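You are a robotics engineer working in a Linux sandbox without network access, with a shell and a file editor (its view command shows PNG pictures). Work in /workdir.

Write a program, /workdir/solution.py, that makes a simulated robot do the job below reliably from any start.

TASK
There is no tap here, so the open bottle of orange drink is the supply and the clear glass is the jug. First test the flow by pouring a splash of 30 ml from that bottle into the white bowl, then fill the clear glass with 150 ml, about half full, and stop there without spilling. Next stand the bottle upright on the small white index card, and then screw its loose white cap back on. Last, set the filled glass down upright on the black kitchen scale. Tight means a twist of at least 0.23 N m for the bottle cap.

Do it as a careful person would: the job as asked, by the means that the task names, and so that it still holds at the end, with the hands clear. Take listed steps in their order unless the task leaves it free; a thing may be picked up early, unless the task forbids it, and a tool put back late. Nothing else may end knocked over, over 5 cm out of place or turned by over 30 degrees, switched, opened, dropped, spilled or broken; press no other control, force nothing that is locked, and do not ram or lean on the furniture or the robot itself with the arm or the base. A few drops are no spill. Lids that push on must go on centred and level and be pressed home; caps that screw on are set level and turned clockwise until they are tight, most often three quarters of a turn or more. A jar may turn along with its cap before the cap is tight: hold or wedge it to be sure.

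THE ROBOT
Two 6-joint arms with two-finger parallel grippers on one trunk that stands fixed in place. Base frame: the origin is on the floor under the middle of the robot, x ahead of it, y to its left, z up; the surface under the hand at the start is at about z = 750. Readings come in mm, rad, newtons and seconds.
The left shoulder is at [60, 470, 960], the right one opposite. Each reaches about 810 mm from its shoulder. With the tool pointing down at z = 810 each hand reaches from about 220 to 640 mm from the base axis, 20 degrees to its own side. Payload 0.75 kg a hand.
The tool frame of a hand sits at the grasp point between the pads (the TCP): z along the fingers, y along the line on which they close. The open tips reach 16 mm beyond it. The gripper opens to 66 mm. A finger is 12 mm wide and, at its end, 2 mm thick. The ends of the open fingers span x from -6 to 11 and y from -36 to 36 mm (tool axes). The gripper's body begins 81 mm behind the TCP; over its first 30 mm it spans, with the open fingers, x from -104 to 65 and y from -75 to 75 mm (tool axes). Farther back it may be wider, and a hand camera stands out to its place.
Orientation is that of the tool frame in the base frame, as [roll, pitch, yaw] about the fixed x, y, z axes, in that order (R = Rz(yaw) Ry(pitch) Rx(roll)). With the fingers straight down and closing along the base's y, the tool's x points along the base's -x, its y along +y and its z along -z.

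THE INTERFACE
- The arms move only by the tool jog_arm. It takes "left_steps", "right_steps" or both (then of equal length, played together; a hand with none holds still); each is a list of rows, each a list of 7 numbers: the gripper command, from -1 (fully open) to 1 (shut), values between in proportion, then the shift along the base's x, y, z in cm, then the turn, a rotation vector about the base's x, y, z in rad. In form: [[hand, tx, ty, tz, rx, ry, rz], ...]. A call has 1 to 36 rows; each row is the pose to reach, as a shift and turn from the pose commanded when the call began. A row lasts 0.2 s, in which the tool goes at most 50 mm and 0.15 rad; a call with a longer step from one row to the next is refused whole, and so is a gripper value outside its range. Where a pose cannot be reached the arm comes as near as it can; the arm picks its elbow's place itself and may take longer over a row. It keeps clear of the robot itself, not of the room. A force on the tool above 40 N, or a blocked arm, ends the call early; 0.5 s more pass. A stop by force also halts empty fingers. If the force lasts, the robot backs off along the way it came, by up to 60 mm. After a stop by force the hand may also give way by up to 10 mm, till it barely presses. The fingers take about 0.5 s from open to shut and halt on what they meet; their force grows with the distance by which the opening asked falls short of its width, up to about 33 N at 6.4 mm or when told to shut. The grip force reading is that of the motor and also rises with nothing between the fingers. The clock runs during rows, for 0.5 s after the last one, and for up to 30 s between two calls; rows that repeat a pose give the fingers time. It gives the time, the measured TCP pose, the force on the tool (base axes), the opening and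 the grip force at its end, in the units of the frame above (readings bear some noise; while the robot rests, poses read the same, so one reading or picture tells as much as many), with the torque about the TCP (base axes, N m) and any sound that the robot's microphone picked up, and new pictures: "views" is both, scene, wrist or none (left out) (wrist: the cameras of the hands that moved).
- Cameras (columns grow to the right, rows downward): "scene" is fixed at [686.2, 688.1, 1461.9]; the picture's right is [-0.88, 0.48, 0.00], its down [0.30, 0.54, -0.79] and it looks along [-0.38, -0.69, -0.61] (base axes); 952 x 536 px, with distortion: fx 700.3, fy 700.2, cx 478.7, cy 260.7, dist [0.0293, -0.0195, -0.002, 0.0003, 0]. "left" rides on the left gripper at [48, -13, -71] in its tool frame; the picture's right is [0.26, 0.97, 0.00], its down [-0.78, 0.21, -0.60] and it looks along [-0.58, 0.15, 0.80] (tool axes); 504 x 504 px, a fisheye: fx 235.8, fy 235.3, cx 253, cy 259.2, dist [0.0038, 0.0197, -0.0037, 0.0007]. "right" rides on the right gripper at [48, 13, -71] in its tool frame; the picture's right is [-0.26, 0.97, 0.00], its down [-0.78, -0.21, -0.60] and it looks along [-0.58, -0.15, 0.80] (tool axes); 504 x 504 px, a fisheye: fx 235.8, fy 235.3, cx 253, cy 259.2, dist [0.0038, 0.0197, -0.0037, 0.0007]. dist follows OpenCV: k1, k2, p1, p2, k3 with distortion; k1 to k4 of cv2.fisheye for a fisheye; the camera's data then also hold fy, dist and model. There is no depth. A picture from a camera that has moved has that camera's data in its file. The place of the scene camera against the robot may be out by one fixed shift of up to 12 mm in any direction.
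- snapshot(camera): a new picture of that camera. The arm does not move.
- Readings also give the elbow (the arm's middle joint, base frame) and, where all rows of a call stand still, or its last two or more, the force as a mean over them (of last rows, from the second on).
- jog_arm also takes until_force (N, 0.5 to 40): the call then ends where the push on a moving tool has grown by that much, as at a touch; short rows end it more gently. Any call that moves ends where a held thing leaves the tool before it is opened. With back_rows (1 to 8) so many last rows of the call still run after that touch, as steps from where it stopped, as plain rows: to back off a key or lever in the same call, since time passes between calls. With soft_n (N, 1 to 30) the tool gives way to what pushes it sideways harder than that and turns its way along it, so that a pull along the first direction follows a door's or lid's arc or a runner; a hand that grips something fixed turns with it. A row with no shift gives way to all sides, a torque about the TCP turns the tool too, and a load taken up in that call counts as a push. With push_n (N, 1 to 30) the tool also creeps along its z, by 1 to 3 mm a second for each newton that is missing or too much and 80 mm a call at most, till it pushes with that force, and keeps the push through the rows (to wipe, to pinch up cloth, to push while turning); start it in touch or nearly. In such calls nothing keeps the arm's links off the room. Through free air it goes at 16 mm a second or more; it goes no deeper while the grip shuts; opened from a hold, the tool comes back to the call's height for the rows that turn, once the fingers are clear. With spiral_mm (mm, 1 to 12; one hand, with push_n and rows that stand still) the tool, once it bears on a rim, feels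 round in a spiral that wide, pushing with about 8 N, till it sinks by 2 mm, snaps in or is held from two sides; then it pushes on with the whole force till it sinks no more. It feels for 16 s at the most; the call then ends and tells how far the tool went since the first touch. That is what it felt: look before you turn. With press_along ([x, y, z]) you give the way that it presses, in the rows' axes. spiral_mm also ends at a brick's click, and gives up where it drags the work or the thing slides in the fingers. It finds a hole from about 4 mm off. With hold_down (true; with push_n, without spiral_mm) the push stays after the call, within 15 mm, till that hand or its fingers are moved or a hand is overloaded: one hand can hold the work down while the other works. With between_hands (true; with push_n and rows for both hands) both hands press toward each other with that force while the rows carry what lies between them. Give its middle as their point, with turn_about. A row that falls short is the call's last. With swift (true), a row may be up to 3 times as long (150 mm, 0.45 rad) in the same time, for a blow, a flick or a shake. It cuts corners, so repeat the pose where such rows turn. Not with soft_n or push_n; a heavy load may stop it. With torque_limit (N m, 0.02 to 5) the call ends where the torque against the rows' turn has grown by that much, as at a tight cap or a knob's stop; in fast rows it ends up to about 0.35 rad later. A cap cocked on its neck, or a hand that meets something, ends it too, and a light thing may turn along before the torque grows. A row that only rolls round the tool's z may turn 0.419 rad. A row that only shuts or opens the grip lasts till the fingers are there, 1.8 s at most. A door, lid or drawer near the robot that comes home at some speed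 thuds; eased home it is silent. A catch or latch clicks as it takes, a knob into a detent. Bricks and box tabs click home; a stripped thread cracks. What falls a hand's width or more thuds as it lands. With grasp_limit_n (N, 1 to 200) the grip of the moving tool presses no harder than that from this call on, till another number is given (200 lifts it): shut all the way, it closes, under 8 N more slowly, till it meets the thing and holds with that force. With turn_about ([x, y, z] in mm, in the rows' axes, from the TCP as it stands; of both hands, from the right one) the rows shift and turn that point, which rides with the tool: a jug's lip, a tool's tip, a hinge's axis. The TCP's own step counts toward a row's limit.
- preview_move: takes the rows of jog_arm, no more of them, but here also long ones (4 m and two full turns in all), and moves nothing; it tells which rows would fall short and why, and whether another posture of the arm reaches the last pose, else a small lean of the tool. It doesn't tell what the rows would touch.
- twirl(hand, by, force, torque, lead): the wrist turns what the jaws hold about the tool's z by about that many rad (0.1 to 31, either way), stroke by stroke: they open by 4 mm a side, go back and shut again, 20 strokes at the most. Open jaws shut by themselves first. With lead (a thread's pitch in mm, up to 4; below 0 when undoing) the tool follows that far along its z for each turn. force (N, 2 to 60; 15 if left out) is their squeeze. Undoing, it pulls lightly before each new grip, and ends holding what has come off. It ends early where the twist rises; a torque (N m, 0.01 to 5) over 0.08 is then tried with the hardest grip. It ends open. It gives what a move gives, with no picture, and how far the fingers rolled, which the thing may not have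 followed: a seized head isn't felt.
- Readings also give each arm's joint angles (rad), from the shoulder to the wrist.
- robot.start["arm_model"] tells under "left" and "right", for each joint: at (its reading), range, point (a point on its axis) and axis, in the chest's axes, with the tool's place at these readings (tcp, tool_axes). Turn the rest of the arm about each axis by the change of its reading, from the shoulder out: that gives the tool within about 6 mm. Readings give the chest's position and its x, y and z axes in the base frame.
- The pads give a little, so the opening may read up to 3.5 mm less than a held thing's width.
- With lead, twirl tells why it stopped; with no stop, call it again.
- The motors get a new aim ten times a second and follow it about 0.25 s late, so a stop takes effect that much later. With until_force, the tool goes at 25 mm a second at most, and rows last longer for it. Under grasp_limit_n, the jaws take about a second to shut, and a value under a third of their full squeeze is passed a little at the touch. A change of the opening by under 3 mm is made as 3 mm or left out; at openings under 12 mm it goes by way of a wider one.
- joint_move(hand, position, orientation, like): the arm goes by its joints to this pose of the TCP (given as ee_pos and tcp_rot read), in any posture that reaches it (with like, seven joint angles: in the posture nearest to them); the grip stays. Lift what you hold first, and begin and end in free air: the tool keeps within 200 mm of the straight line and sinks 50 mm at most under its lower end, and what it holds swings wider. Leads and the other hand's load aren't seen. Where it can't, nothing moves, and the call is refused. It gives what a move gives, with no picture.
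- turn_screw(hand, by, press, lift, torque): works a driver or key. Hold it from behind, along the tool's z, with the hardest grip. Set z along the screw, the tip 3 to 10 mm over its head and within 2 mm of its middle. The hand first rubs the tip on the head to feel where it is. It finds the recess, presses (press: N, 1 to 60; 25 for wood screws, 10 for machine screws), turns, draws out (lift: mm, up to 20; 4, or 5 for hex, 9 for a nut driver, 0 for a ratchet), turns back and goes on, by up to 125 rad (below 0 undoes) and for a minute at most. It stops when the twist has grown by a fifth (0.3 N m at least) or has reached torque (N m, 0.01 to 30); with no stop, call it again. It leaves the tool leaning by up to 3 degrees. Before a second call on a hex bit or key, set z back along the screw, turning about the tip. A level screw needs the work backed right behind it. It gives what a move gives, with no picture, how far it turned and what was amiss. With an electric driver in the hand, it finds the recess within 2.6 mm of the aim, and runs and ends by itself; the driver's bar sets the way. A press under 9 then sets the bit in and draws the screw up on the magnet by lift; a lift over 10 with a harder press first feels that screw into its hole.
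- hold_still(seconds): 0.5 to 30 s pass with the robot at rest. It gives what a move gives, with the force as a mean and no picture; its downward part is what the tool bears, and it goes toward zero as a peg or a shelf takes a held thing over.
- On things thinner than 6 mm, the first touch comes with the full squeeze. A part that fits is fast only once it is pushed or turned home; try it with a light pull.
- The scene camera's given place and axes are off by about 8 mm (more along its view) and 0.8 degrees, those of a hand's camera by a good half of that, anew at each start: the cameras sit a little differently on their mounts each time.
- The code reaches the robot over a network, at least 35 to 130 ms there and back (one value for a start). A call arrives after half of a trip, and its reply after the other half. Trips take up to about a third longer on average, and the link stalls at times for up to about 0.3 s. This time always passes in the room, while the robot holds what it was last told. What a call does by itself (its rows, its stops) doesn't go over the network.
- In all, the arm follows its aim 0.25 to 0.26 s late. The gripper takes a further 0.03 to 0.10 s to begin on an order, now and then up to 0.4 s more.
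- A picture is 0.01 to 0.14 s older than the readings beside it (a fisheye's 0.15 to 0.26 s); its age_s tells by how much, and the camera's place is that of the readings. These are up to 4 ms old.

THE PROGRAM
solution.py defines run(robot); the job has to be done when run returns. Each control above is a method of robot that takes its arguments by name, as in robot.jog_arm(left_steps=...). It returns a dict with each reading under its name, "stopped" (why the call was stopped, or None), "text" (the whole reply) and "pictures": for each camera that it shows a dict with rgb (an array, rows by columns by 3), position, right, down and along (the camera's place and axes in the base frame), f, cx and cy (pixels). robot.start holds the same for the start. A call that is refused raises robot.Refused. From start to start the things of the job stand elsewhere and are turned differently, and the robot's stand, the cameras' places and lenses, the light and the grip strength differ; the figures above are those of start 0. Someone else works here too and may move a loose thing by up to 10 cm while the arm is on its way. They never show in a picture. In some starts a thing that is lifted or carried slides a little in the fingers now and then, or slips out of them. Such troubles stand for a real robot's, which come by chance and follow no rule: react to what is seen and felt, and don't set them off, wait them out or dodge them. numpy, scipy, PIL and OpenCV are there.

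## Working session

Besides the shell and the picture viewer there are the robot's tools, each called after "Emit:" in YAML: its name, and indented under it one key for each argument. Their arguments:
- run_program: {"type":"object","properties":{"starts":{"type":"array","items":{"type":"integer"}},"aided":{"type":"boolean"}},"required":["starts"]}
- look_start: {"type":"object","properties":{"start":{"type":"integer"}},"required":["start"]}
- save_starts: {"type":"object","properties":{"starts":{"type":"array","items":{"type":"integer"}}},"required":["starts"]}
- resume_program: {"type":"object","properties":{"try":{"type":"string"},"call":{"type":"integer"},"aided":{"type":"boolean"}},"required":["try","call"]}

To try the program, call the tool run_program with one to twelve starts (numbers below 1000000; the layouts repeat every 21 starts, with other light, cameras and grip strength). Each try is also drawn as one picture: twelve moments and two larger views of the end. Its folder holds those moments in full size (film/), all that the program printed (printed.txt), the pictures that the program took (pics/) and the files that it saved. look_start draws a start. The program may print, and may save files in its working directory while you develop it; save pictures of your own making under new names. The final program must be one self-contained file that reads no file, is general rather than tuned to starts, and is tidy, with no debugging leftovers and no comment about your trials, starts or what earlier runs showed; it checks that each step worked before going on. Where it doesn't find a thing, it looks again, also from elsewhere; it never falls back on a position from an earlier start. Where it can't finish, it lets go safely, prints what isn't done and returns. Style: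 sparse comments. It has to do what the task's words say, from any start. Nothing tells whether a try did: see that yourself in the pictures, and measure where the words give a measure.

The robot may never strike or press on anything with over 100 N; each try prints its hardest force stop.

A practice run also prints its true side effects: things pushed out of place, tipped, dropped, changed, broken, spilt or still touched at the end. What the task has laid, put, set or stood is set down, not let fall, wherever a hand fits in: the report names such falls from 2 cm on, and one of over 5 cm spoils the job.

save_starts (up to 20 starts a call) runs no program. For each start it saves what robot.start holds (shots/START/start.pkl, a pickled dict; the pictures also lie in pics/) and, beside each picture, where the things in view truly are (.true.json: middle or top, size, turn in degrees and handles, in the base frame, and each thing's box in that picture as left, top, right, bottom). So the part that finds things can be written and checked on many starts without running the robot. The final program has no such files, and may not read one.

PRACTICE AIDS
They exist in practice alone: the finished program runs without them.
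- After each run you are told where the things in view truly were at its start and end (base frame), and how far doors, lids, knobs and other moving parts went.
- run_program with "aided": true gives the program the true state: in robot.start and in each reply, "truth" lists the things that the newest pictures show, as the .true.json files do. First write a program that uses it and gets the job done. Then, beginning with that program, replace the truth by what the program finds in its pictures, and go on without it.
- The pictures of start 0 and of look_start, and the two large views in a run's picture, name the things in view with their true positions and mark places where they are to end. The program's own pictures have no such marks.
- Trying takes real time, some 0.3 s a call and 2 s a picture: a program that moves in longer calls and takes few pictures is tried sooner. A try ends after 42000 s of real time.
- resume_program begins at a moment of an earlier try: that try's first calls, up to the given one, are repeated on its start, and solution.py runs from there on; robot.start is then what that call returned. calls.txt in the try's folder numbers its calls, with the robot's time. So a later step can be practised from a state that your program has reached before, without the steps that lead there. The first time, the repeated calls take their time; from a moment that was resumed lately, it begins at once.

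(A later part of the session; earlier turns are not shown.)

```bash
cd /workdir; cat src/a_arm.py; cat dev/build.py
```

```text
"""Pour 30 ml into the bowl and 150 ml into the glass, cap the bottle on the card, set the glass on the scale.

Lengths are in mm and angles in rad, in the base frame, unless a name says otherwise.
"""
import re
from collections import namedtuple
from contextlib import suppress

import cv2
import numpy as np
from scipy.ndimage import map_coordinates
from scipy.spatial.transform import Rotation

TABLE = 750.0
UP = np.array([0.0, 0.0, 1.0])


class Trouble(Exception):
    """A step did not work and could not be mended."""


class Lost(Trouble):
    """A held thing has left the fingers."""


class Slid(Trouble):
    """A held thing has slid so far that it has to be gripped anew."""


def rot(vector):
    return Rotation.from_rotvec(np.array(vector, float)).as_matrix()


def rotvec(matrix):
    return Rotation.from_matrix(matrix).as_rotvec()


def rot_y(angle):
    return rot([0, angle, 0])


def rot_z(angle):
    return rot([0, 0, angle])


def tilt_to(up):
    return Rotation.align_vectors([up], [UP])[0].as_matrix()


def heading(angle):
    return np.array([np.cos(angle), np.sin(angle), 0.0])


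def at(xy, z):
    return np.array([xy[0], xy[1], z], float)


def span(a, b):
    return float(np.hypot(a[0] - b[0], a[1] - b[1]))


def tool(yaw, pitch, roll=0.0):
    """Fingers along yaw, pitched below the horizontal; the camera is below at roll 0 and on top at roll pi."""
    z = heading(yaw) * np.cos(pitch) - UP * np.sin(pitch)
    y = heading(yaw + np.pi / 2)
    return np.stack([np.cross(y, z), y, z], 1) @ rot_z(roll)


def ease(count):
    u = np.arange(1, count + 1) / count
    return 0.6 * u + 0.4 * u * u * (3 - 2 * u)


class Arm:
    """Moves one arm along joint paths, commanding ahead of each joint's sag and friction."""

    UPPER, KINK, FORE, HAND = np.hypot(60, 300), np.arctan2(60, 300), 300.0, 199.7
    LOW = np.array([-3.0, -1.8, 0.3, -3.0, 0.06, -2.9])
    HIGH = np.array([3.0, 1.215, 3.05, 3.0, 2.17, 2.9])
    STIFFNESS = np.array([145e3, 220e3])
    EASY_REACH = 545.0
    CLEAR = TABLE + 235
    PARKED = np.array([0.1, 0.1, 1.3, 0.0, 1.7, 0.0])
    BALLS = np.array([[x, 0, -96] for x in (-84, -50, 0, 45)] + [[48, 0, -87], [0, 0, -150], [0, 0, -200]]
                     + [[3, s * y, z] for y, z in ((30, -96), (56, -96), (44, -50), (38, -22), (34, 4)) for s in (-1, 1)])
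    RADII = np.array([22.0] * 13 + [15.0] * 2 + [9.0] * 2)

    def __init__(self, bot, name):
        self.bot, self.name = bot, name
        self.side = 1.0 if name == 'right' else -1.0
        start = bot.state
        self.shoulder = np.array(start['chest position']) + start['arm_model'][name]['point'][1]
        self.sag = np.array([0.0, 0.025, 0.006, 0.0, 0.003, 0.0])
        self.friction = np.array([0.003, 0.021, 0.008, 0.003, 0.006, 0.003])
        self.aim, self.aim_known = self.q, False
        self.grip = -1.0
        self.load = 0.0
        self.held_width = None

    def read(self, what):
        return np.array(self.bot.state[f'{self.name}_{what}'], float)

    @property
    def q(self):
        return np.delete(self.read('joint angles'), 2)

    @property
    def p(self):
        return self.forward(self.q)[0]

    @property
    def R(self):
        return self.forward(self.q)[1]

    @property
    def opening(self):
        return float(self.read('grip_width'))

    def forward(self, q):
        base = rot_z(self.side * q[0])
        fore = base @ rot_y(q[1] + q[2])
        elbow = self.shoulder + base @ rot_y(q[1]) @ [60, 0, 300]
        R = fore @ rot_z(self.side * q[3]) @ rot_y(q[4]) @ rot_z(self.side * q[5])
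        return elbow + fore[:, 2] * self.FORE + R[:, 2] * self.HAND, R, elbow

    def inverse(self, p, R):
        w = p - R[:, 2] * self.HAND - self.shoulder
        cos = np.clip((w @ w - self.UPPER ** 2 - self.FORE ** 2) / (2 * self.UPPER * self.FORE), -1, 1)
        bend = np.arccos(cos)
        lift = np.arctan2(np.hypot(w[0], w[1]), w[2]) - np.arctan2(self.FORE * np.sin(bend), self.UPPER + self.FORE * cos)
        return self.with_wrist([self.side * np.arctan2(w[1], w[0]), lift - self.KINK, bend + self.KINK], R)

    def with_wrist(self, q, R):
        M = (rot_z(self.side * q[0]) @ rot_y(q[1] + q[2])).T @ R
        wrist = [self.side * np.arctan2(M[1, 2], M[0, 2]), np.arccos(np.clip(M[2, 2], -1, 1)),
                 self.side * np.arctan2(M[2, 1], -M[2, 0])]
        return np.r_[q[:3], wrist]

    def bearing(self, p):
        return float(np.arctan2(p[1] - self.shoulder[1], p[0] - self.shoulder[0]))

    def reach(self, p, R):
        return float(np.linalg.norm(p - R[:, 2] * self.HAND - self.shoulder))

    def can(self, p, R, reach=EASY_REACH):
        q, spare = self.inverse(p, R), np.array([0, 0, 0, 0.15, 0.12, 0.15])
        return self.reach(p, R) <= reach and bool(np.all(q > self.LOW + spare) and np.all(q < self.HIGH - spare))

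    def lowest(self, p, R):
        return ((p + self.BALLS @ R.T)[:, 2] - self.RADII).min()

    def room(self, p, R, place, radius, top):
        """The gap between the hand and an upright cylinder."""
        balls = p + self.BALLS @ R.T
        aside = np.hypot(balls[:, 0] - place[0], balls[:, 1] - place[1]) - radius
        return float((np.hypot(np.maximum(aside, 0), np.maximum(balls[:, 2] - top, 0)) - self.RADII).min())

    def room_to(self, p, R, other_p, other_R):
        """The gap between the two hands in these poses."""
        mine, theirs = p + self.BALLS @ R.T, other_p + self.BALLS @ other_R.T
        return float((np.linalg.norm(mine[:, None] - theirs, axis=2) - self.RADII[:, None] - self.RADII).min())

    def yielding(self, q, force):
        """How far the joints give way to a downward force on the tool."""
        p, _, elbow = self.forward(q)
        levers = np.array([span(p, self.shoulder), span(p, self.shoulder) - span(elbow, self.shoulder)])
        return np.r_[0, force * levers / self.STIFFNESS, 0, 0, 0]

    def take_over(self):
        """Make the commanded pose a known one, as it is not at the start or after a stop of either arm."""
        self.aim = self.q - self.sag
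        aim = self.aim - self.yielding(self.q, self.load)
        p, R, _ = self.forward(aim)
        with suppress(Trouble):
            self.bot.call('joint_move', hand=self.name, position=p.tolist(),
                          orientation=Rotation.from_matrix(R).as_euler('xyz').tolist(), like=self.read('joint angles').tolist())
            self.aim, self.aim_known = aim, True

    def send(self, aims):
        """Command these joint angles, a row each; gives the reason for a stop, or None."""
        rows, last = [], self.aim
        for aim in aims:
            (a, A, _), (b, B, _) = self.forward(last), self.forward(aim)
            count = int(max(np.linalg.norm(b - a) / 46, np.linalg.norm(rotvec(B @ A.T)) / 0.135)) + 1
            rows += [last + (aim - last) * (i + 1) / count for i in range(count)]
            last = aim
        for first in range(0, len(rows), 36):
            p0, R0, _ = self.forward(self.aim)
            poses = [self.forward(q) for q in rows[first:first + 36]]
            steps = [[self.grip, *((p - p0) / 10).tolist(), *rotvec(R @ R0.T).tolist()] for p, R, _ in poses]
            reply = self.bot.call('jog_arm', **{f'{self.name}_steps': steps})
            stopped = reply['stopped']
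            short = reply.get(f'{self.name} hand out of reach, approached as far as the arm can') or ''
            done = int(re.findall(r'row (\d+)', short)[-1]) if 'would meet' in short else len(steps)
            self.aim = rows[first + done - 1]
            for arm in (self.bot.left, self.bot.right) if stopped else ():
                arm.aim, arm.aim_known = arm.q - arm.sag, False
            for arm in (self.bot.left, self.bot.right):
                arm.check_hold(stopped or '')
            if stopped or done < len(steps):
                return stopped or short
        return None

    def check_hold(self, stopped):
        if self.held_width is None:
            return
        if f'({self.name} hand): the held thing left' in stopped or self.opening < self.held_width - 10:
            self.held_width, self.load = None, 0.0
            raise Lost(f'the {self.name} hand lost what it held')
        if self.opening < self.held_width - 1.8:
            self.held_width = self.opening
            raise Slid(f'what the {self.name} hand holds has slid')

    def follow(self, path, press=0.0, learn=True, lean=0, rest=1):
        """Follow joint angles. press: newtons downward; lean: the way that shoulder and elbow both push."""
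        if not self.aim_known:
            self.take_over()
        start, way = self.q, np.zeros(6)
        passed, aims = start.copy(), []
        for q in path:
            moved = np.abs(q - passed) > 0.0012
            way[moved], passed[moved] = np.sign(q - passed)[moved], q[moved]
            if lean:
                way[1:3] = lean
            if press:
                way[1], way[2] = 1, way[2] or 1
            aim = q - self.sag - self.yielding(q, self.load - press) + way * self.friction
            aims.append(np.where(way == 0, self.aim, aim))
        stopped = self.send(aims + aims[-1:] * rest)
        if learn and self.aim_known and not stopped and not press:
            error = self.q - path[-1]
            valid = (way != 0) & ((np.abs(self.q - start) > 0.001) | (error * way < 0)) & (np.abs(error) < 0.04)
            self.sag += 0.55 * error * valid
            self.friction = np.maximum(self.friction - 0.25 * error * way * valid, 0.001)
        return stopped

    def straight(self, p, R, step, turn=0.08, about=np.zeros(3)):
        """The joint angles along which a point of the tool goes straight; step and turn are per row of 0.2 s."""
        p0, R0, _ = self.forward(self.q)
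        w = rotvec(R @ R0.T)
        a, b = p0 + R0 @ about, p + R @ about
        path = []
        for u in ease(int(max(np.linalg.norm(b - a) / step, np.linalg.norm(w) / turn)) + 1):
            Ru = rot(w * u) @ R0
            path.append(self.inverse(a + (b - a) * u - Ru @ about, Ru))
        if np.any(path[-1] < self.LOW) or np.any(path[-1] > self.HIGH):
            raise Trouble(f'the {self.name} hand cannot reach {np.round(p).tolist()}')
        return path

    def line(self, p, R=None, step=25.0, turn=0.08, within=4.0):
        """A straight move through free air."""
        R = self.R if R is None else R
        for attempt in range(4):
            stopped = self.follow(self.straight(p, R, step, turn))
            if stopped:
                if attempt >= 2:
                    raise Trouble(f'the {self.name} arm was stopped: {stopped}')
                step, turn = step / 2, turn / 2
            elif np.linalg.norm(self.p - p) < within and np.linalg.norm(rotvec(R @ self.R.T)) < 0.01 * within:
                return
        if np.linalg.norm(self.p - p) > 15:
            raise Trouble(f'the {self.name} arm did not arrive')

    def raised(self, q):
        """These joint angles, with the shoulder turned up until the hand is above everything on the table."""
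        q, R = np.array(q, float), self.forward(q)[1]
        for _ in range(4):
            p = self.forward(q)[0]
            missing = self.CLEAR - self.lowest(p, R)
            if missing > 0.5:
                q = self.with_wrist(q - [0, missing / span(p - R[:, 2] * self.HAND, self.shoulder), 0, 0, 0, 0], R)
        return q

    def swing(self, q, step=0.11, shape=np.array, lean=0):
        """A move by the joints; shape may alter the angles along the way."""
        for _ in range(3):
            start = self.q
            path = [shape(start + (q - start) * u) for u in ease(int(np.abs(q - start).max() / step) + 1)]
            stopped = self.follow(path, lean=lean)
            if not stopped:
                return
            step /= 2
        raise Trouble(f'the {self.name} arm was stopped: {stopped}')

    def lifted(self, q):
        """Like raised, but the wrist keeps its angles."""
        p, R, _ = self.forward(q)
        missing = max(self.CLEAR - self.lowest(p, R), 0)
        return q - [0, missing / max(span(p, self.shoulder), 150), 0, 0, 0, 0]

    def travel(self, q):
        """Up, over everything and down to these joint angles, with nothing in the hand that could spill."""
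        up, over = self.raised(self.q), self.raised(q)
        if np.abs(up - self.q).max() > 0.005:
            self.swing(up, 0.06, lean=-1)
        self.draw_in(self.EASY_REACH)
        self.swing(over, shape=self.lifted)
        if np.abs(over - q).max() > 0.005:
            self.swing(q, 0.05)

    def park(self):
        self.travel(self.PARKED)

    def stretch(self, p, R):
        """Near full stretch, shoulder and elbow turning against each other read as a large force: go up and over."""
        def level(q):
            return self.with_wrist(q, R)

        for _ in range(2):
            start, goal = self.q, self.inverse(p, R)
            goal = level(np.minimum(goal, self.HIGH))
            shoulder, elbow = (goal - start)[1:3]
            if shoulder * elbow < 0 and abs(elbow) > 0.02:
                over = level([goal[0], min(start[1], goal[1]), min(start[2], goal[2])])
                self.swing(over, 0.05, level, lean=-1)
                if self.q[1] - over[1] > 0.07:
                    raise Trouble(f'the {self.name} arm does not rise')
                shoulder = 1
            self.swing(goal, 0.04, level, lean=np.sign(shoulder))
            if np.linalg.norm(self.p - self.forward(goal)[0]) < 4:
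                return

    def draw_in(self, reach, height=None):
        p, R = at(self.p, height or self.p[2]), self.R
        if self.reach(p, R) > reach + 10:
            wrist = p - R[:, 2] * self.HAND - self.shoulder
            self.stretch(p - at(wrist, 0) * (1 - np.sqrt(reach ** 2 - wrist[2] ** 2) / np.hypot(*wrist[:2])), R)
        elif height:
            self.line(p, step=18)

    def burden(self, q):
        """The shoulder's work, as a distance. Beyond about 590 it can hold the load but not raise it."""
        p, R, _ = self.forward(q)
        return (p - R[:, 2] * (self.HAND - 98) - self.shoulder) @ heading(self.side * q[0]) + 39 * (self.load - 4.4)

    def pick_up(self, rise):
        """Lift straight up or, far out, by the elbow, which is strong enough at any distance."""
        R, top, path = self.R, self.p[2] + rise, [self.q]
        if self.burden(self.q) < 560:
            return self.line(at(self.p, top), step=6, within=6)
        for row in range(1, 30):
            if self.forward(path[-1])[0][2] < top:
                path.append(self.with_wrist(path[-1] - [0, 0, min(0.005 * row, 0.02), 0, 0, 0], R))
        self.follow(path, learn=False, lean=-1)

    def folded(self, turn, bearing):
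        """The joint angles with the hand turned outward by so much and the TCP on this bearing."""
        q = self.with_wrist(self.q, rot_z(-self.side * turn) @ self.R)
        return q + [self.side * (bearing - self.bearing(self.forward(q)[0])), 0, 0, 0, 0, 0]

    def hoist(self, height, room):
        """Raise a load that hangs clear of the table, folding the hand in where the shoulder needs that.

        room(p) tells how free a place on the way is.
        """
        for limit in (572, 545, 520):
            start = self.bearing(self.p)
            turn = next((turn for turn in np.arange(0, 1.6, 0.1) if self.burden(self.folded(turn, start)) < limit), 1.6)
            if turn:
                ways = [[self.folded(turn * u, start + aside * u) for u in ease(int(turn / 0.07) + 1)]
                        for aside in sorted(np.arange(-0.3, 0.31, 0.05), key=abs)]
                self.follow(max(ways, key=lambda way: sum(room(self.forward(q)[0]) for q in way)), learn=False, lean=-1)
            q, R = self.q, self.R
            trial = [self.with_wrist(q - [0, rise, 0, 0, 0, 0], R) for rise in (0.01, 0.025, 0.04, 0.05)]
            self.follow(trial, learn=False, lean=-1)
            if q[1] - self.q[1] > 0.028:
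                self.draw_in(505, height)
                return
        raise Trouble(f'the {self.name} arm cannot raise the load')

    def lower(self, floor, step=4.0):
        """Go down until something bears the hand, at most to this height; gives whether it did."""
        p, R = self.p, self.R
        for z in np.arange(p[2] - step, floor - step, -step):
            stopped = self.follow([self.inverse(at(p, z), R)], learn=False, lean=1)
            if stopped or self.p[2] - z > 7:
                self.relax()
                return True
        return False

    def relax(self):
        """Stay here, pressing no more than the hand's load does."""
        self.send([self.q - self.sag] * 2)

    def set_opening(self, width):
        self.grip = float(np.clip(1 - width / 33, -1, 1))
        self.send([self.aim] * 4)
        return self.opening

    def release(self, width=66.0):
        self.held_width, self.load = None, 0.0
        self.set_opening(width)


class Bot:
    """The robot's newest readings and its two arms."""

    def __init__(self, robot):
        self.robot = robot
        self.state = dict(robot.start)
        self.left, self.right = Arm(self, 'left'), Arm(self, 'right')

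    def call(self, control, **arguments):
        try:
            reply = getattr(self.robot, control)(**arguments)
        except self.robot.Refused as refusal:
            raise Trouble(f'{control} was refused: {refusal}') from refusal
        self.state.update(reply)
        return reply
import sys,glob
parts=sorted(glob.glob('/workdir/src/*.py'))
s='\n\n'.join(open(f).read() for f in parts)
if len(sys.argv)>1: s+=open('/workdir/dev/harness.py').read()+''.join(open(f).read() for f in sys.argv[1:])
compile(s,'solution.py','exec'); open('/workdir/solution.py','w').write(s); print(len(s.split('\n')),'lines')
```

```bash
cd /workdir; head -c 29000 src/d_job.py
```

```text
class Job:
    # Hand, its place, its yaw and pitch, and the spot on the table that it then overlooks.
    VIEWS = [('left', (400, 280, 1090), (-1.2, 1.5), (430, 230)), ('right', (360, -160, 1090), (0.8, 1.2), (440, -80)),
             ('left', (420, 170, 1090), (-1.2, 1.2), (430, 80)), ('right', (420, -240, 1090), (1.2, 1.3), (450, -170)),
             ('left', (310, 200, 1070), (-1.2, 1.35), (370, 110)), ('left', (480, 400, 1090), (-0.6, 1.5), (430, 380))]
    SURE = {'bottle': 0.8, 'bowl': 0.75, 'glass': 0.75, 'cap': 0.8, 'card': 0.8, 'scale': 0.7}
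    BODIES = {'bottle': [(36, 150), (20, 204)], 'glass': [(40, 92)], 'bowl': [(75, 68)]}
    CARRY = TABLE + 310
    # The cap is tight at these twists (N m) once it has been turned so far; its thread ends after three quarters of a turn.
    TURNS, TWISTS = (4.4, 4.85, 5.4), (0.7, 0.4, 0.3)

    def __init__(self, robot):
        self.bot = Bot(robot)
        self.left, self.right = self.bot.left, self.bot.right
        self.eyes = {arm: Eye(arm) for arm in (self.left, self.right)}
        self.place, self.yaw = {}, {}
        self.hold = self.first_hold = None
        self.bottle, self.bottle_weight, self.most_slide = BOTTLE, 4.4, 6.5
        self.to_fill, self.short_pours = [BOWL, GLASS], 0
        self.gauges = {'bowl': BowlGauge(), 'glass': GlassGauge(self.eyes[self.right])}
        self.card_up = UP
        self.to_left = np.zeros(3)
        self.turned = 0.0

    def note(self, shape, seen):
        self.place[shape.name], self.yaw[shape.name] = seen.level, seen.yaw

    def survey(self, shapes, arms):
        """Look over the table from one place after another, until these things are found."""
        best, used = {}, set()
        known = self.place.get(shapes[0].name)
        for name, p, angles, spot in sorted(self.VIEWS, key=lambda view: 0 if known is None else span(view[3], known)):
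            arm = getattr(self.bot, name)
            wanted = [shape for shape in shapes if best.get(shape.name, 0) < self.SURE[shape.name]]
            if wanted and arm in arms:
                arm.travel(arm.inverse(np.array(p, float), tool(*angles)))
                used.add(arm)
                view = self.eyes[arm].look()
                for shape in wanted:
                    seen = view.find(shape, spot, 260)
                    if seen and seen.score > best.get(shape.name, self.SURE[shape.name] - 0.15):
                        best[shape.name] = seen.score
                        self.note(shape, seen)
        for arm in used - {arms[0]}:
            arm.park()
        for shape in shapes:
            if shape.name not in best:
                raise Trouble(f'the {shape.name} was not found')

    def sight(self, arm, shape, radius, view=None):
        """Look for a thing near its last known place."""
        seen = (view or self.eyes[arm].look()).find(shape, self.place[shape.name], radius)
        if not seen or seen.score < self.SURE[shape.name] - 0.2:
            return None
        self.note(shape, seen)
        return seen

    def approach(self, arm, shape, pose, stations):
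        """Near a thing by way of stations (so far back, so far up), looking at each.

        pose(place) gives the hand's offset from the thing and its orientation. Gives the pose and the true vertical.
        """
        for attempt in range(6):
            offset, R = pose(self.place[shape.name])
            up = UP
            for index, (back, rise) in enumerate(stations):
                expected = self.place[shape.name]
                p = expected + offset - R[:, 2] * back + UP * rise
                if index:
                    arm.line(p, tilt_to(up) @ R, within=2.5)
                else:
                    arm.travel(arm.inverse(p + UP * 30 * (attempt % 3), R))
                    start = arm.p
                seen = self.sight(arm, shape, 30 if index else 130)
                if not seen or span(seen.level, expected) > (22 if index else 45):
                    break
                up = seen.up + up * (index > 0)
                up /= np.linalg.norm(up)
            else:
                return seen.level + offset, tilt_to(up) @ R, up
            if index:
                arm.line(start)
            if not seen:
                self.survey([shape], [arm])
        raise Trouble(f'the {shape.name} could not be approached')

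    def room(self, arm, p, R, *others):
        """The gap between the hand and the nearest of these standing things."""
        return min(arm.room(p, R, self.place[name], radius, TABLE + top)
                   for name in others for radius, top in self.BODIES[name])

    def gap(self, p, radius, *others):
        """The gap between a thing carried low and the nearest of these standing things, as far as it matters."""
        return min(30, *(span(p, self.place[name]) - radius - self.BODIES[name][0][0] for name in others))

    def side_on(self, arm, place, rise=1.5, depth=9.0, askew=0.5, pitch=0.06):
        """A level hand, camera on top, with the fingertips round the bottle's axis; best turned outward by askew."""
        def pose(turn):
            R = tool(arm.bearing(place) - arm.side * turn, pitch, np.pi)
            return UP * rise - depth * R[:, 2], R

        def merit(turn):
            offset, R = pose(turn)
            gap = min(self.room(arm, place + offset - back * R[:, 2], R, 'glass', 'bowl') for back in (0, 25, 50))
            return min(gap, 25) - 10 * abs(turn - askew) - max(arm.reach(place + offset, R) - Arm.EASY_REACH, 0)

        return pose(max(np.arange(askew / 2, 1.2, 0.05), key=merit))

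    def from_above(self, arm, place, grip, others, steepest, reach, roll=0.0):
        """The steepest hand that reaches this place, clear of the standing things. grip(R) is its offset from the place."""
        def pose(angles):
            R = tool(arm.bearing(place) - arm.side * angles[0], angles[1], roll)
            return grip(R), R

        def merit(angles):
            offset, R = pose(angles)
            p = place + offset
            if not (arm.can(p, R, reach) and arm.can(p - R[:, 2] * 110, R)):
                return -1e3
            gap = min(self.room(arm, p - R[:, 2] * back, R, *others) for back in (0, 55, 110))
            return min(gap, 30) + 12 * angles[1] - 5 * abs(angles[0])

        turns = np.arange(0.4 if roll else -1.5, 1.51, 0.15)
        angles = max(((turn, pitch) for turn in turns for pitch in np.arange(steepest, 0.5, -0.07)), key=merit)
        if merit(angles) == -1e3:
            raise Trouble(f'the {arm.name} hand cannot reach {np.round(place).tolist()}')
        return pose(angles)

    def carry(self, arm, take, use):
        """Take a thing and do something with it, gripping anew if it slides in the fingers or slips out."""
        for _ in range(14):
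            try:
                try:
                    take(arm)
                    return use()
                except Slid as trouble:
                    print(f'Gripping anew, as {trouble}.')
                    self.put_back()
            except Lost as trouble:
                print(f'Looking for the {self.hold.shape.name}, as {trouble}.')
                arm.release()
                arm.line(arm.p + UP * 50)
                if span(arm.p, self.hold.origin[0]) > 60:
                    self.survey([self.hold.shape], [arm, self.left if arm is self.right else self.right])
        raise Trouble(f'gripping the {self.hold.shape.name} anew did not help')

    def set_down(self, p):
        """Lower what is held until it stands, which should be with the hand at about this place, and let go."""
        arm = self.hold.arm
        arm.held_width -= 5
        arm.line(p + UP * 14, step=14, within=3)
        if not arm.lower(p[2] - 35):
            raise Lost('nothing took the weight of the held thing')
        arm.release(arm.opening + 10)
        if self.hold.shape is GLASS:
            arm.set_opening(30)
            arm.line(arm.p + UP * 50, step=12)
        else:
            arm.set_opening(66)
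            arm.line(arm.p - arm.R[:, 2] * 70 + UP * 45)

    def put_back(self):
        hold = self.hold
        p, R = hold.origin
        hold.arm.held_width -= 5
        hold.inspect()
        if hold.shape is CAP:
            hold.arm.travel(hold.arm.inverse(p + UP * 35, R))
        else:
            if hold.shape is not GLASS:
                away = at(p + R @ hold.first - self.place['glass'], 0)
                p = p + away * max(90 / np.linalg.norm(away) - 1, 0)
            hold.arm.line(at(p, max(hold.arm.p[2], p[2] + 35)), hold.upright(R), step=20, within=6)
        self.set_down(p + UP * hold.slide)

    def take_bottle(self, arm):
        """Take the bottle by its neck and lift it off the table."""
        for _ in range(4):
            p, R, up = self.approach(arm, self.bottle, lambda place: self.side_on(arm, place), [(100, 80), (45, 5), (0, 0)])
            if np.linalg.norm(p - arm.p) > 1.5:
                arm.line(p, R, within=2)
            if 33 < arm.set_opening(0) < 43:
                hold = self.hold = Hold(self.eyes[arm], self.bottle, self.place['bottle'], up)
                if hold.seen and hold.point[0] > -7 and 1 < hold.point[2] < 11:
                    arm.held_width, arm.load = 34.8, self.bottle_weight
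                    arm.pick_up(42)
                    return self.check_bottle()
            arm.release()
            arm.line(arm.p - arm.R[:, 2] * 60)
        raise Trouble('the bottle could not be gripped')

    def check_bottle(self, slide=9.5):
        """The fingers widen toward the hand, so the lip sinks between them sooner where the neck lies deeper."""
        if self.hold.inspect():
            height, _, depth = self.hold.point
            sunk = 0.2 * (9 - depth) - height
            if sunk > slide or depth > 15:
                self.most_slide += 0.7 * (sunk < self.most_slide + 2)
                raise Slid('the bottle has slid')

    def hoist_bottle(self):
        self.hold.arm.hoist(self.CARRY, lambda p: self.gap(p, 36, 'glass', 'bowl'))
        self.check_bottle()

    def beside_glass(self, spout, place):
        """The right hand's pose in which its camera is beside the glass, as high as the drink is to rise."""
        arm = self.right
        for away in range(90, 260, 10):
            for turn in (0.3, 0.45, 0.6):
                yaw = arm.bearing(place) + turn
                p, R = place - away * heading(yaw) - UP * 38, tool(yaw, 0.6)
                if arm.can(p, R, 535) and arm.room_to(p, R, *spout.pose(1.5, spout.over)) > 45:
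                    return p, R
        raise Trouble('the glass cannot be watched')

    def overlook_glass(self, spout):
        p, R = self.beside_glass(spout, spout.place)
        if span(self.right.p, p) > 60:
            self.right.travel(self.right.inverse(p + UP * 175, R))
        return p, R

    def watch_glass(self, spout):
        """Bring the right camera down beside the glass. Gives whether the glass is still there."""
        arm = self.right
        p, R = self.overlook_glass(spout)
        for rise in (175, 135, 205):
            arm.line(p + UP * rise, R)
            seen = self.eyes[arm].look().find(GLASS, spout.place, 55)
            if seen and seen.score > 0.55:
                p, R = self.beside_glass(spout, seen.level)
                arm.line(p + UP * 62, tilt_to(seen.up) @ R, step=18)
                if arm.lower(p[2] + 10, 10):
                    break
                arm.line(p, tilt_to(seen.up) @ R, step=8, within=2.5)
                self.gauges['glass'].face(seen.level, seen.up)
                return True
        return False

    def pour_into(self, spout):
        gauge = self.gauges[spout.shape.name]
        if spout.shape is GLASS:
            spout.hover()
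            self.overlook_glass(spout)
        for _ in range(4):
            if not spout.search(3):
                self.right.park()
                if not spout.search():
                    raise Trouble(f'the {spout.shape.name} was not found')
            found = spout.place
            watched = spout.shape is BOWL or self.watch_glass(spout)
            if watched and spout.aim() and span(spout.place, found) < 25 and gauge.ready(spout):
                amount = spout.pour(gauge)
                print(f'The {spout.shape.name} holds about {amount:.0f} ml.')
                if amount < gauge.TARGET - gauge.SLACK:
                    self.short_pours += 1
                    raise (Slid if self.short_pours < 2 else Trouble)('the bottle gave too little')
                self.left.load = self.bottle_weight = self.bottle_weight - 0.01 * gauge.TARGET
                return
            self.right.park()
        raise Trouble(f'the bottle could not be brought over the {spout.shape.name}')

    def pour_all(self):
        self.first_hold = self.first_hold or self.hold
        self.hoist_bottle()
        for shape in list(self.to_fill):
            # With the lip sunk between the fingers, the drink would run over them.
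            self.check_bottle(self.most_slide)
            spout = Spout(self.hold, shape, self.place[shape.name])
            try:
                self.pour_into(spout)
                self.to_fill.remove(shape)
            finally:
                self.place[shape.name] = spout.place
                spout.straighten()
                self.right.park()
        # A bottle that slipped out and was taken up elsewhere has to come back within the right hand's reach.
        if span(self.hold.origin[0], self.right.shoulder) > 720:
            self.hold.origin, self.hold.up = self.first_hold.origin, self.first_hold.up
        self.put_back()
        if not self.sight(self.left, BOTTLE, 40):
            self.survey([BOTTLE], [self.left])

    def pour(self):
        self.right.park()
        self.survey([BOTTLE, BOWL, GLASS], [self.left, self.right])
        self.carry(self.left, self.take_bottle, self.pour_all)
        self.left.park()

    def draw_card(self):
        """Where the left hand could not reach a bottle on the card, a fingertip draws the card a little nearer."""
        arm, far = self.right, span(self.place['card'], self.left.shoulder)

        def pose(place):
            return self.from_above(arm, place, lambda R: -R @ [11, 0, 16], ['bottle', 'glass'], 1.3, 535)

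        if far > 805:
            p, R, _ = self.approach(arm, CARD, pose, [(110, 0)])
            arm.set_opening(0)
            arm.line(p + UP * 22, R, step=14, within=2.5)
            if arm.lower(p[2] - 30):
                pull = at(self.left.shoulder - p, 0) * min(far - 795, 35) / far
                arm.follow(arm.straight(arm.p + pull, arm.R, 4.0), press=3.0)
            arm.line(arm.p + UP * 50)
            arm.release()

    def spot_on_card(self):
        """The card's middle, or so far along the card that the left hand can reach the bottle to hold it."""
        shifts = sorted(((along, across, 0) for along in range(-28, 29) for across in range(-4, 5)), key=np.linalg.norm)
        spots = self.place['card'] + shifts @ rot_z(self.yaw['card']).T
        return min(spots, key=lambda spot: max(span(spot + self.to_left, self.left.shoulder), 797))

    def stand_bottle(self):
        arm, seen_by_left = self.right, self.place['bottle']

        def over_card(card):
            offset, R = self.side_on(arm, at(card, TABLE + 187))
            return offset + UP * 187, R

        def take(arm):
            self.take_bottle(arm)
            if span(seen_by_left, self.place['bottle']) < 40 and span(seen_by_left, self.place['card']) > 70:
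                self.to_left = at(seen_by_left - self.place['bottle'], 0)

        self.survey([CARD, CAP], [arm, self.left])
        self.draw_card()
        self.card_up = self.approach(arm, CARD, over_card, [(70, 50)])[2]
        self.carry(arm, take, self.onto_card)
        self.mend_stand()

    def mend_stand(self):
        for _ in range(3):
            if self.on_card():
                return
            self.carry(self.right, self.take_bottle, self.onto_card)
        raise Trouble('the bottle does not stand on the card')

    def on_card(self):
        """Whether the bottle stands on the card. It hides much of it, so a poor fit counts only where the card is expected."""
        view, card = self.eyes[self.right].look(), self.place['card']
        if not self.sight(self.right, self.bottle, 40, view):
            return False
        view.hide(self.place['bottle'], UP, *BOTTLE_RINGS)
        seen = view.polish(CARD, view.refine(CARD, card, self.yaw['card']), card, 30)
        if seen.score > 0.5:
            self.note(CARD, seen)
        else:
            self.sight(self.right, CARD, 130, view)
        along, across, _ = rot_z(-self.yaw['card']) @ (self.place['bottle'] - self.place['card'])
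        return abs(along) < 40 and abs(across) < 17

    def onto_card(self):
        arm, hold, spot = self.right, self.hold, self.spot_on_card()
        way = [arm.p + (spot - arm.p) * u for u in np.linspace(0.3, 1, 8)]
        if arm.burden(arm.q) > 565 or min(self.gap(p, 36, 'glass') for p in way) < 12:
            self.hoist_bottle()
        R = self.side_on(arm, at(spot, TABLE + 187))[1]
        # The loaded hand droops, which swings the bottle's foot back.
        ahead = 6 * R[:, 2]
        arm.line(at(spot + ahead - R @ hold.point, arm.p[2]), hold.upright(R, self.card_up), step=18)
        self.check_bottle()
        self.place['bottle'] = at(spot, spot[2] + 185)
        self.set_down(at(spot + ahead - R @ hold.point, hold.origin[0][2] + hold.slide))

    def cap_pitch(self):
        """The steepest pitch at which the right hand can turn the cap on the bottle."""
        arm, p = self.right, self.place['bottle'] + UP * 28
        for pitch in np.arange(np.pi / 2, 0.55, -0.05):
            R = tool(arm.bearing(p) + 0.75, pitch)
            if arm.can(p, R, 535) and arm.can(p - R[:, 2] * 50, R, 550):
                return pitch
        raise Trouble('the right hand cannot reach the top of the bottle')

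    def cap_grip(self, R):
        """From the middle of the cap's top to the hand, with the fingertips 3 mm short of the cap's lower edge."""
        return at(-R @ [5, 0, 10], -12 - (R @ [11, 0, 16])[2])

    def take_cap(self, arm):
        def pose(place):
            return self.from_above(arm, place, self.cap_grip, ['bottle', 'glass'], self.cap_pitch(), 535)

        for _ in range(4):
            p, R, up = self.approach(arm, CAP, pose, [(110, 0), (25, 10)])
            arm.line(p + UP * 8, R, step=10, within=2)
            arm.line(p, R, step=4, within=2)
            if 36 < arm.set_opening(0) < 44:
                self.hold = Hold(self.eyes[arm], CAP, self.place['cap'], up)
                arm.held_width = arm.opening
                arm.line(arm.p + UP * 25, step=8)
                return arm.line(arm.p - arm.R[:, 2] * 60)
            arm.release()
            arm.line(arm.p - arm.R[:, 2] * 60)
        raise Trouble('the cap could not be gripped')

    def hold_bottle(self):
        """The left fingertips take the bottle's shoulder; the farther it stands, the lower, where it is wider.

        Gives the place of the ring by the left arm's readings.
        """
        arm, seen_by_right = self.left, self.place['bottle']

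        def pose(place):
            far = span(place, arm.shoulder)
            lower = np.clip(1.7 * (far - 806), 0, 25)
            return self.side_on(arm, place, -19 - lower, max(10, far - 789), 0.2, 0.06 + lower / 200)

        self.place['bottle'] = seen_by_right + self.to_left
        back = max(60.0, span(self.place['bottle'], arm.shoulder) - 750)
        _, _, up = self.approach(arm, self.bottle, pose, [(back + 50, 100), (back, 35)])
        for _ in range(3):
            offset, R = pose(self.place['bottle'])
            p = self.place['bottle'] + offset
            if np.linalg.norm(p - arm.p) < 6:
                break
            (arm.stretch if arm.reach(p, R) > arm.EASY_REACH else arm.line)(p, tilt_to(up) @ R)
            self.sight(arm, self.bottle, 20)
        arm.set_opening(0)
        if not self.clamped:
            arm.release()
        ring = self.place['bottle']
        self.place['bottle'] = seen_by_right if span(ring - self.to_left, seen_by_right) < 25 else ring - self.to_left
        return ring

    @property
    def clamped(self):
        return self.left.grip > 0 and self.left.opening > 43

    def hands_off(self):
        with suppress(Trouble):
            self.right.line(self.right.p + UP * 40, within=8)
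        self.right.park()
        # Open fingers would sink onto the bottle's shoulder if the arm still leaned on it.
        self.left.follow([self.left.q], learn=False, lean=-1)
        self.left.release()
        self.left.draw_in(min(520, self.left.reach(self.left.p, self.left.R) - 40))
        self.left.park()

    def stroke_yaws(self, pitch, ring):
        """The yaws from and to which the right hand can turn the cap beside the left hand."""
        arm, p = self.right, self.place['bottle'] + UP * 28
        for least in (8, 3, -2):
            runs = [[]]
            for yaw in arm.bearing(p) + np.arange(-0.8, 1.1, 0.1):
                R = tool(yaw, pitch)
                if arm.can(p, R) and arm.room_to(ring + UP * 24 + self.cap_grip(R), R, self.left.p, self.left.R) > least:
                    runs[-1].append(yaw)
                else:
                    runs.append([])
            yaws = max(runs, key=len)
            if len(yaws) > 5:
                return yaws[-1], max(yaws[0], yaws[-1] - 1.4)
        raise Trouble('there is no room to turn the cap')

    def over_neck(self, R):
        """Bring the cap to just above the neck. Gives the place of the ring."""
        arm, hold = self.right, self.hold
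        ring = self.place['bottle']
        for rise in (58, 45, 45):
            arm.line(ring + UP * rise - R @ hold.point, R, step=8, within=3)
            view = self.eyes[arm].look()
            hold.inspect(view)
            up = arm.R @ hold.axis
            seen = hold.hidden(view, (21, 0), (21, -15)).held(NECK, ring, up, 0.01, 12)
            if seen.score > 0.4:
                ring = seen.place + (up - UP) * rise
                if rise < 50 and span(ring, hold.place) < 5:
                    break
        return ring

    def check_cap(self):
        """A cap that is pressed off its middle can turn between the pads."""
        arm, hold = self.right, self.hold
        view, up = self.eyes[arm].look(), arm.R @ hold.axis
        level = view.held(CAP, hold.place, up, 0.02)
        free = view.held(CAP, level.place, up, 0.2)
        if free.score > level.score + 0.1 and free.up @ up < np.cos(0.17):
            arm.line(arm.p + UP * 25, step=8, within=6)
            raise Slid('the cap has turned in the fingers')

    def seat_cap(self, R):
        """Hook the cap's near edge over the neck's lip, then level it: it sinks 9 mm, onto the thread."""
        arm, hold = self.right, self.hold
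        arm.travel(arm.inverse(self.place['bottle'] - R @ [25, 0, 75], R))
        self.sight(arm, BOTTLE, 35)
        R = hold.upright(R)
        up, ahead, tilted = R @ hold.axis, np.cross(R[:, 1], UP), rot(-0.08 * R[:, 1]) @ R
        highest = -np.inf
        for short, past in ((8, 3), (6, 4), (9, 2), (5, 5), (7, 3), (10, 4)):
            neck, edge = self.over_neck(R) - 15 * (up - UP), hold.point - 15 * hold.axis
            arm.line(at(neck - short * ahead - tilted @ edge, arm.p[2]), tilted, step=6, within=1.2)
            if not arm.lower(arm.p[2] - 42, 3.0):
                break
            highest = max(highest, hold.place[2])
            arm.follow(arm.straight(at(neck + past * ahead - tilted @ edge, arm.p[2]), tilted, 1.2), press=3.0)
            arm.follow(arm.straight(arm.p + (arm.R - R) @ edge + ahead - 5 * UP, R, 1.2, 0.02, edge), press=3.0, rest=3)
            arm.relax()
            self.check_cap()
            if hold.place[2] < highest - 5.5:
                self.place['cap'], self.bottle = hold.place, CAPPED
                return
            arm.line(arm.p + UP * (highest + 11 - hold.place[2]), step=6, within=4)
        raise Slid('the cap did not go onto the neck')

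    def over_cap(self, R):
        """Bring the open hand to just above the cap on the bottle. Gives the middle of the cap's top."""
        arm = self.right
        if arm.grip > 0:
            arm.relax()
            arm.release(58)
            arm.line(arm.p + UP * 18, step=10, within=6)
        for rise in (18, 18, 60, 18, 18):
            expected = self.place['cap']
            arm.line(expected + self.cap_grip(R) + UP * rise, R, within=3)
            view = self.eyes[arm].look()
            seen = view.find(CAP._replace(height=210), expected, rise + 8)
            # An open neck is as round as the cap, but dark inside.
            if seen and seen.score > 0.5 and view.whiteness(seen.place, 12) > 115:
                self.place['cap'] = seen.place
                if rise < 20 and span(seen.place, expected) < 15:
                    return seen.place
        self.bottle = BOTTLE
        raise Lost('the cap is not on the bottle')

    def twist(self):
        """The twist between cap and bottle: the mean of what the two wrists feel."""
        axis = self.right.R[:, 2]
        return float(self.right.read('wrist_torque') @ axis / axis[2] - self.left.read('wrist_torque')[2]) / 2

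    def turn_cap(self, pose, stroke):
        """One stroke; near the end of the thread it goes in steps. Gives whether the cap is tight."""
        arm, start, before = self.right, self.right.R, self.turned
        free = float(np.clip(self.TURNS[0] - before, 0.15, stroke))
        angles = np.arange(free, stroke + 0.01, 0.12) if stroke - free > 0.6 else [free]
        for last, angle in zip([0, *angles], angles):
            steps = [0, *ease(int((angle - last) / 0.06) + 1)]
            stopped = arm.follow([pose(last + (angle - last) * u) for u in steps], press=3.0, rest=2)
            self.turned = before - rotvec(arm.R @ start.T)[2]
            if stopped or not self.clamped:
                break
            if self.twist() > np.interp(self.turned, self.TURNS, self.TWISTS, left=np.inf):
                return True
        return False

    def tighten_cap(self, stroke):
        """Turn the cap stroke by stroke. The hand's error differs between the two ends of a stroke, so both are measured."""
        arm = self.right
        initial = rot_z(stroke) @ arm.R
        self.turned = 0.0
        end, top = self.over_cap(arm.R), self.over_cap(initial)
        shift, clamps = end - top, 1

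        def pose(angle):
            R = rot_z(-angle) @ initial
            error = rot_z((stroke - angle) / 2) @ shift * np.sin(angle / 2) / np.sin(stroke / 2)
            return arm.inverse(top + error + self.cap_grip(R), R)

        for _ in range(int(8 / stroke) + 4):
            if not self.clamped and clamps < 4:
                clamps += 1
                self.hands_off()
                self.hold_bottle()
                arm.travel(arm.inverse(top + self.cap_grip(initial) + UP * 60, initial))
                top = self.over_cap(initial)
            arm.line(top + self.cap_grip(initial), initial, step=6, within=2)
            if 36 < arm.set_opening(0) < 44 and self.turn_cap(pose, stroke):
                self.over_cap(arm.R)
                return
            self.place['cap'] = top
            top = self.over_cap(initial)
        raise Trouble('the cap did not get tight')

    def screw_on(self):
        arm, hold = self.right, self.hold
        pitch = np.arcsin(-hold.origin[1][2, 2])
        arm.park()
        try:
            first, last = self.stroke_yaws(pitch, self.hold_bottle())
            self.seat_cap(hold.upright(tool(last, pitch)))
            self.tighten_cap(first - last)
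        finally:
            self.hands_off()

    def cap_bottle(self):
        self.carry(self.right, self.take_cap, self.screw_on)
        self.approach(self.right, CAPPED, lambda place: self.side_on(self.right, place), [(70, 45)])
        self.mend_stand()
        self.right.park()

    def on_rim(self, place):
        """A hand that pinches the glass's wall at one side, with the fingers' lower edges clear of the rim behind."""
        def grip(R):
            slope = np.tan(np.arcsin(-R[2, 2]) - 0.35)
            depth, side = np.clip(26 * slope, 14, 27), np.sign((self.left.shoulder - place) @ R[:, 1])
            return R @ [-1, 38 * side, -16] + np.cross(UP, R[:, 1]) * (depth / slope - 9) / 2 - UP * depth

        return self.from_above(self.left, place, grip, ['bottle', 'bowl'], 1.4, 535, np.pi)

    def take_glass(self, arm):
        self.approach(arm, SCALE, lambda place: self.on_rim(place + UP * 92), [(90, 190)])
        arm.set_opening(30)
        for _ in range(4):
            p, R, up = self.approach(arm, GLASS, self.on_rim, [(90, 60), (0, 45)])
            arm.line(p + UP * 36, R, step=10, within=2.5)
            arm.line(p, R, step=8, within=2.5)
            if 1 < arm.set_opening(0) < 12:
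```

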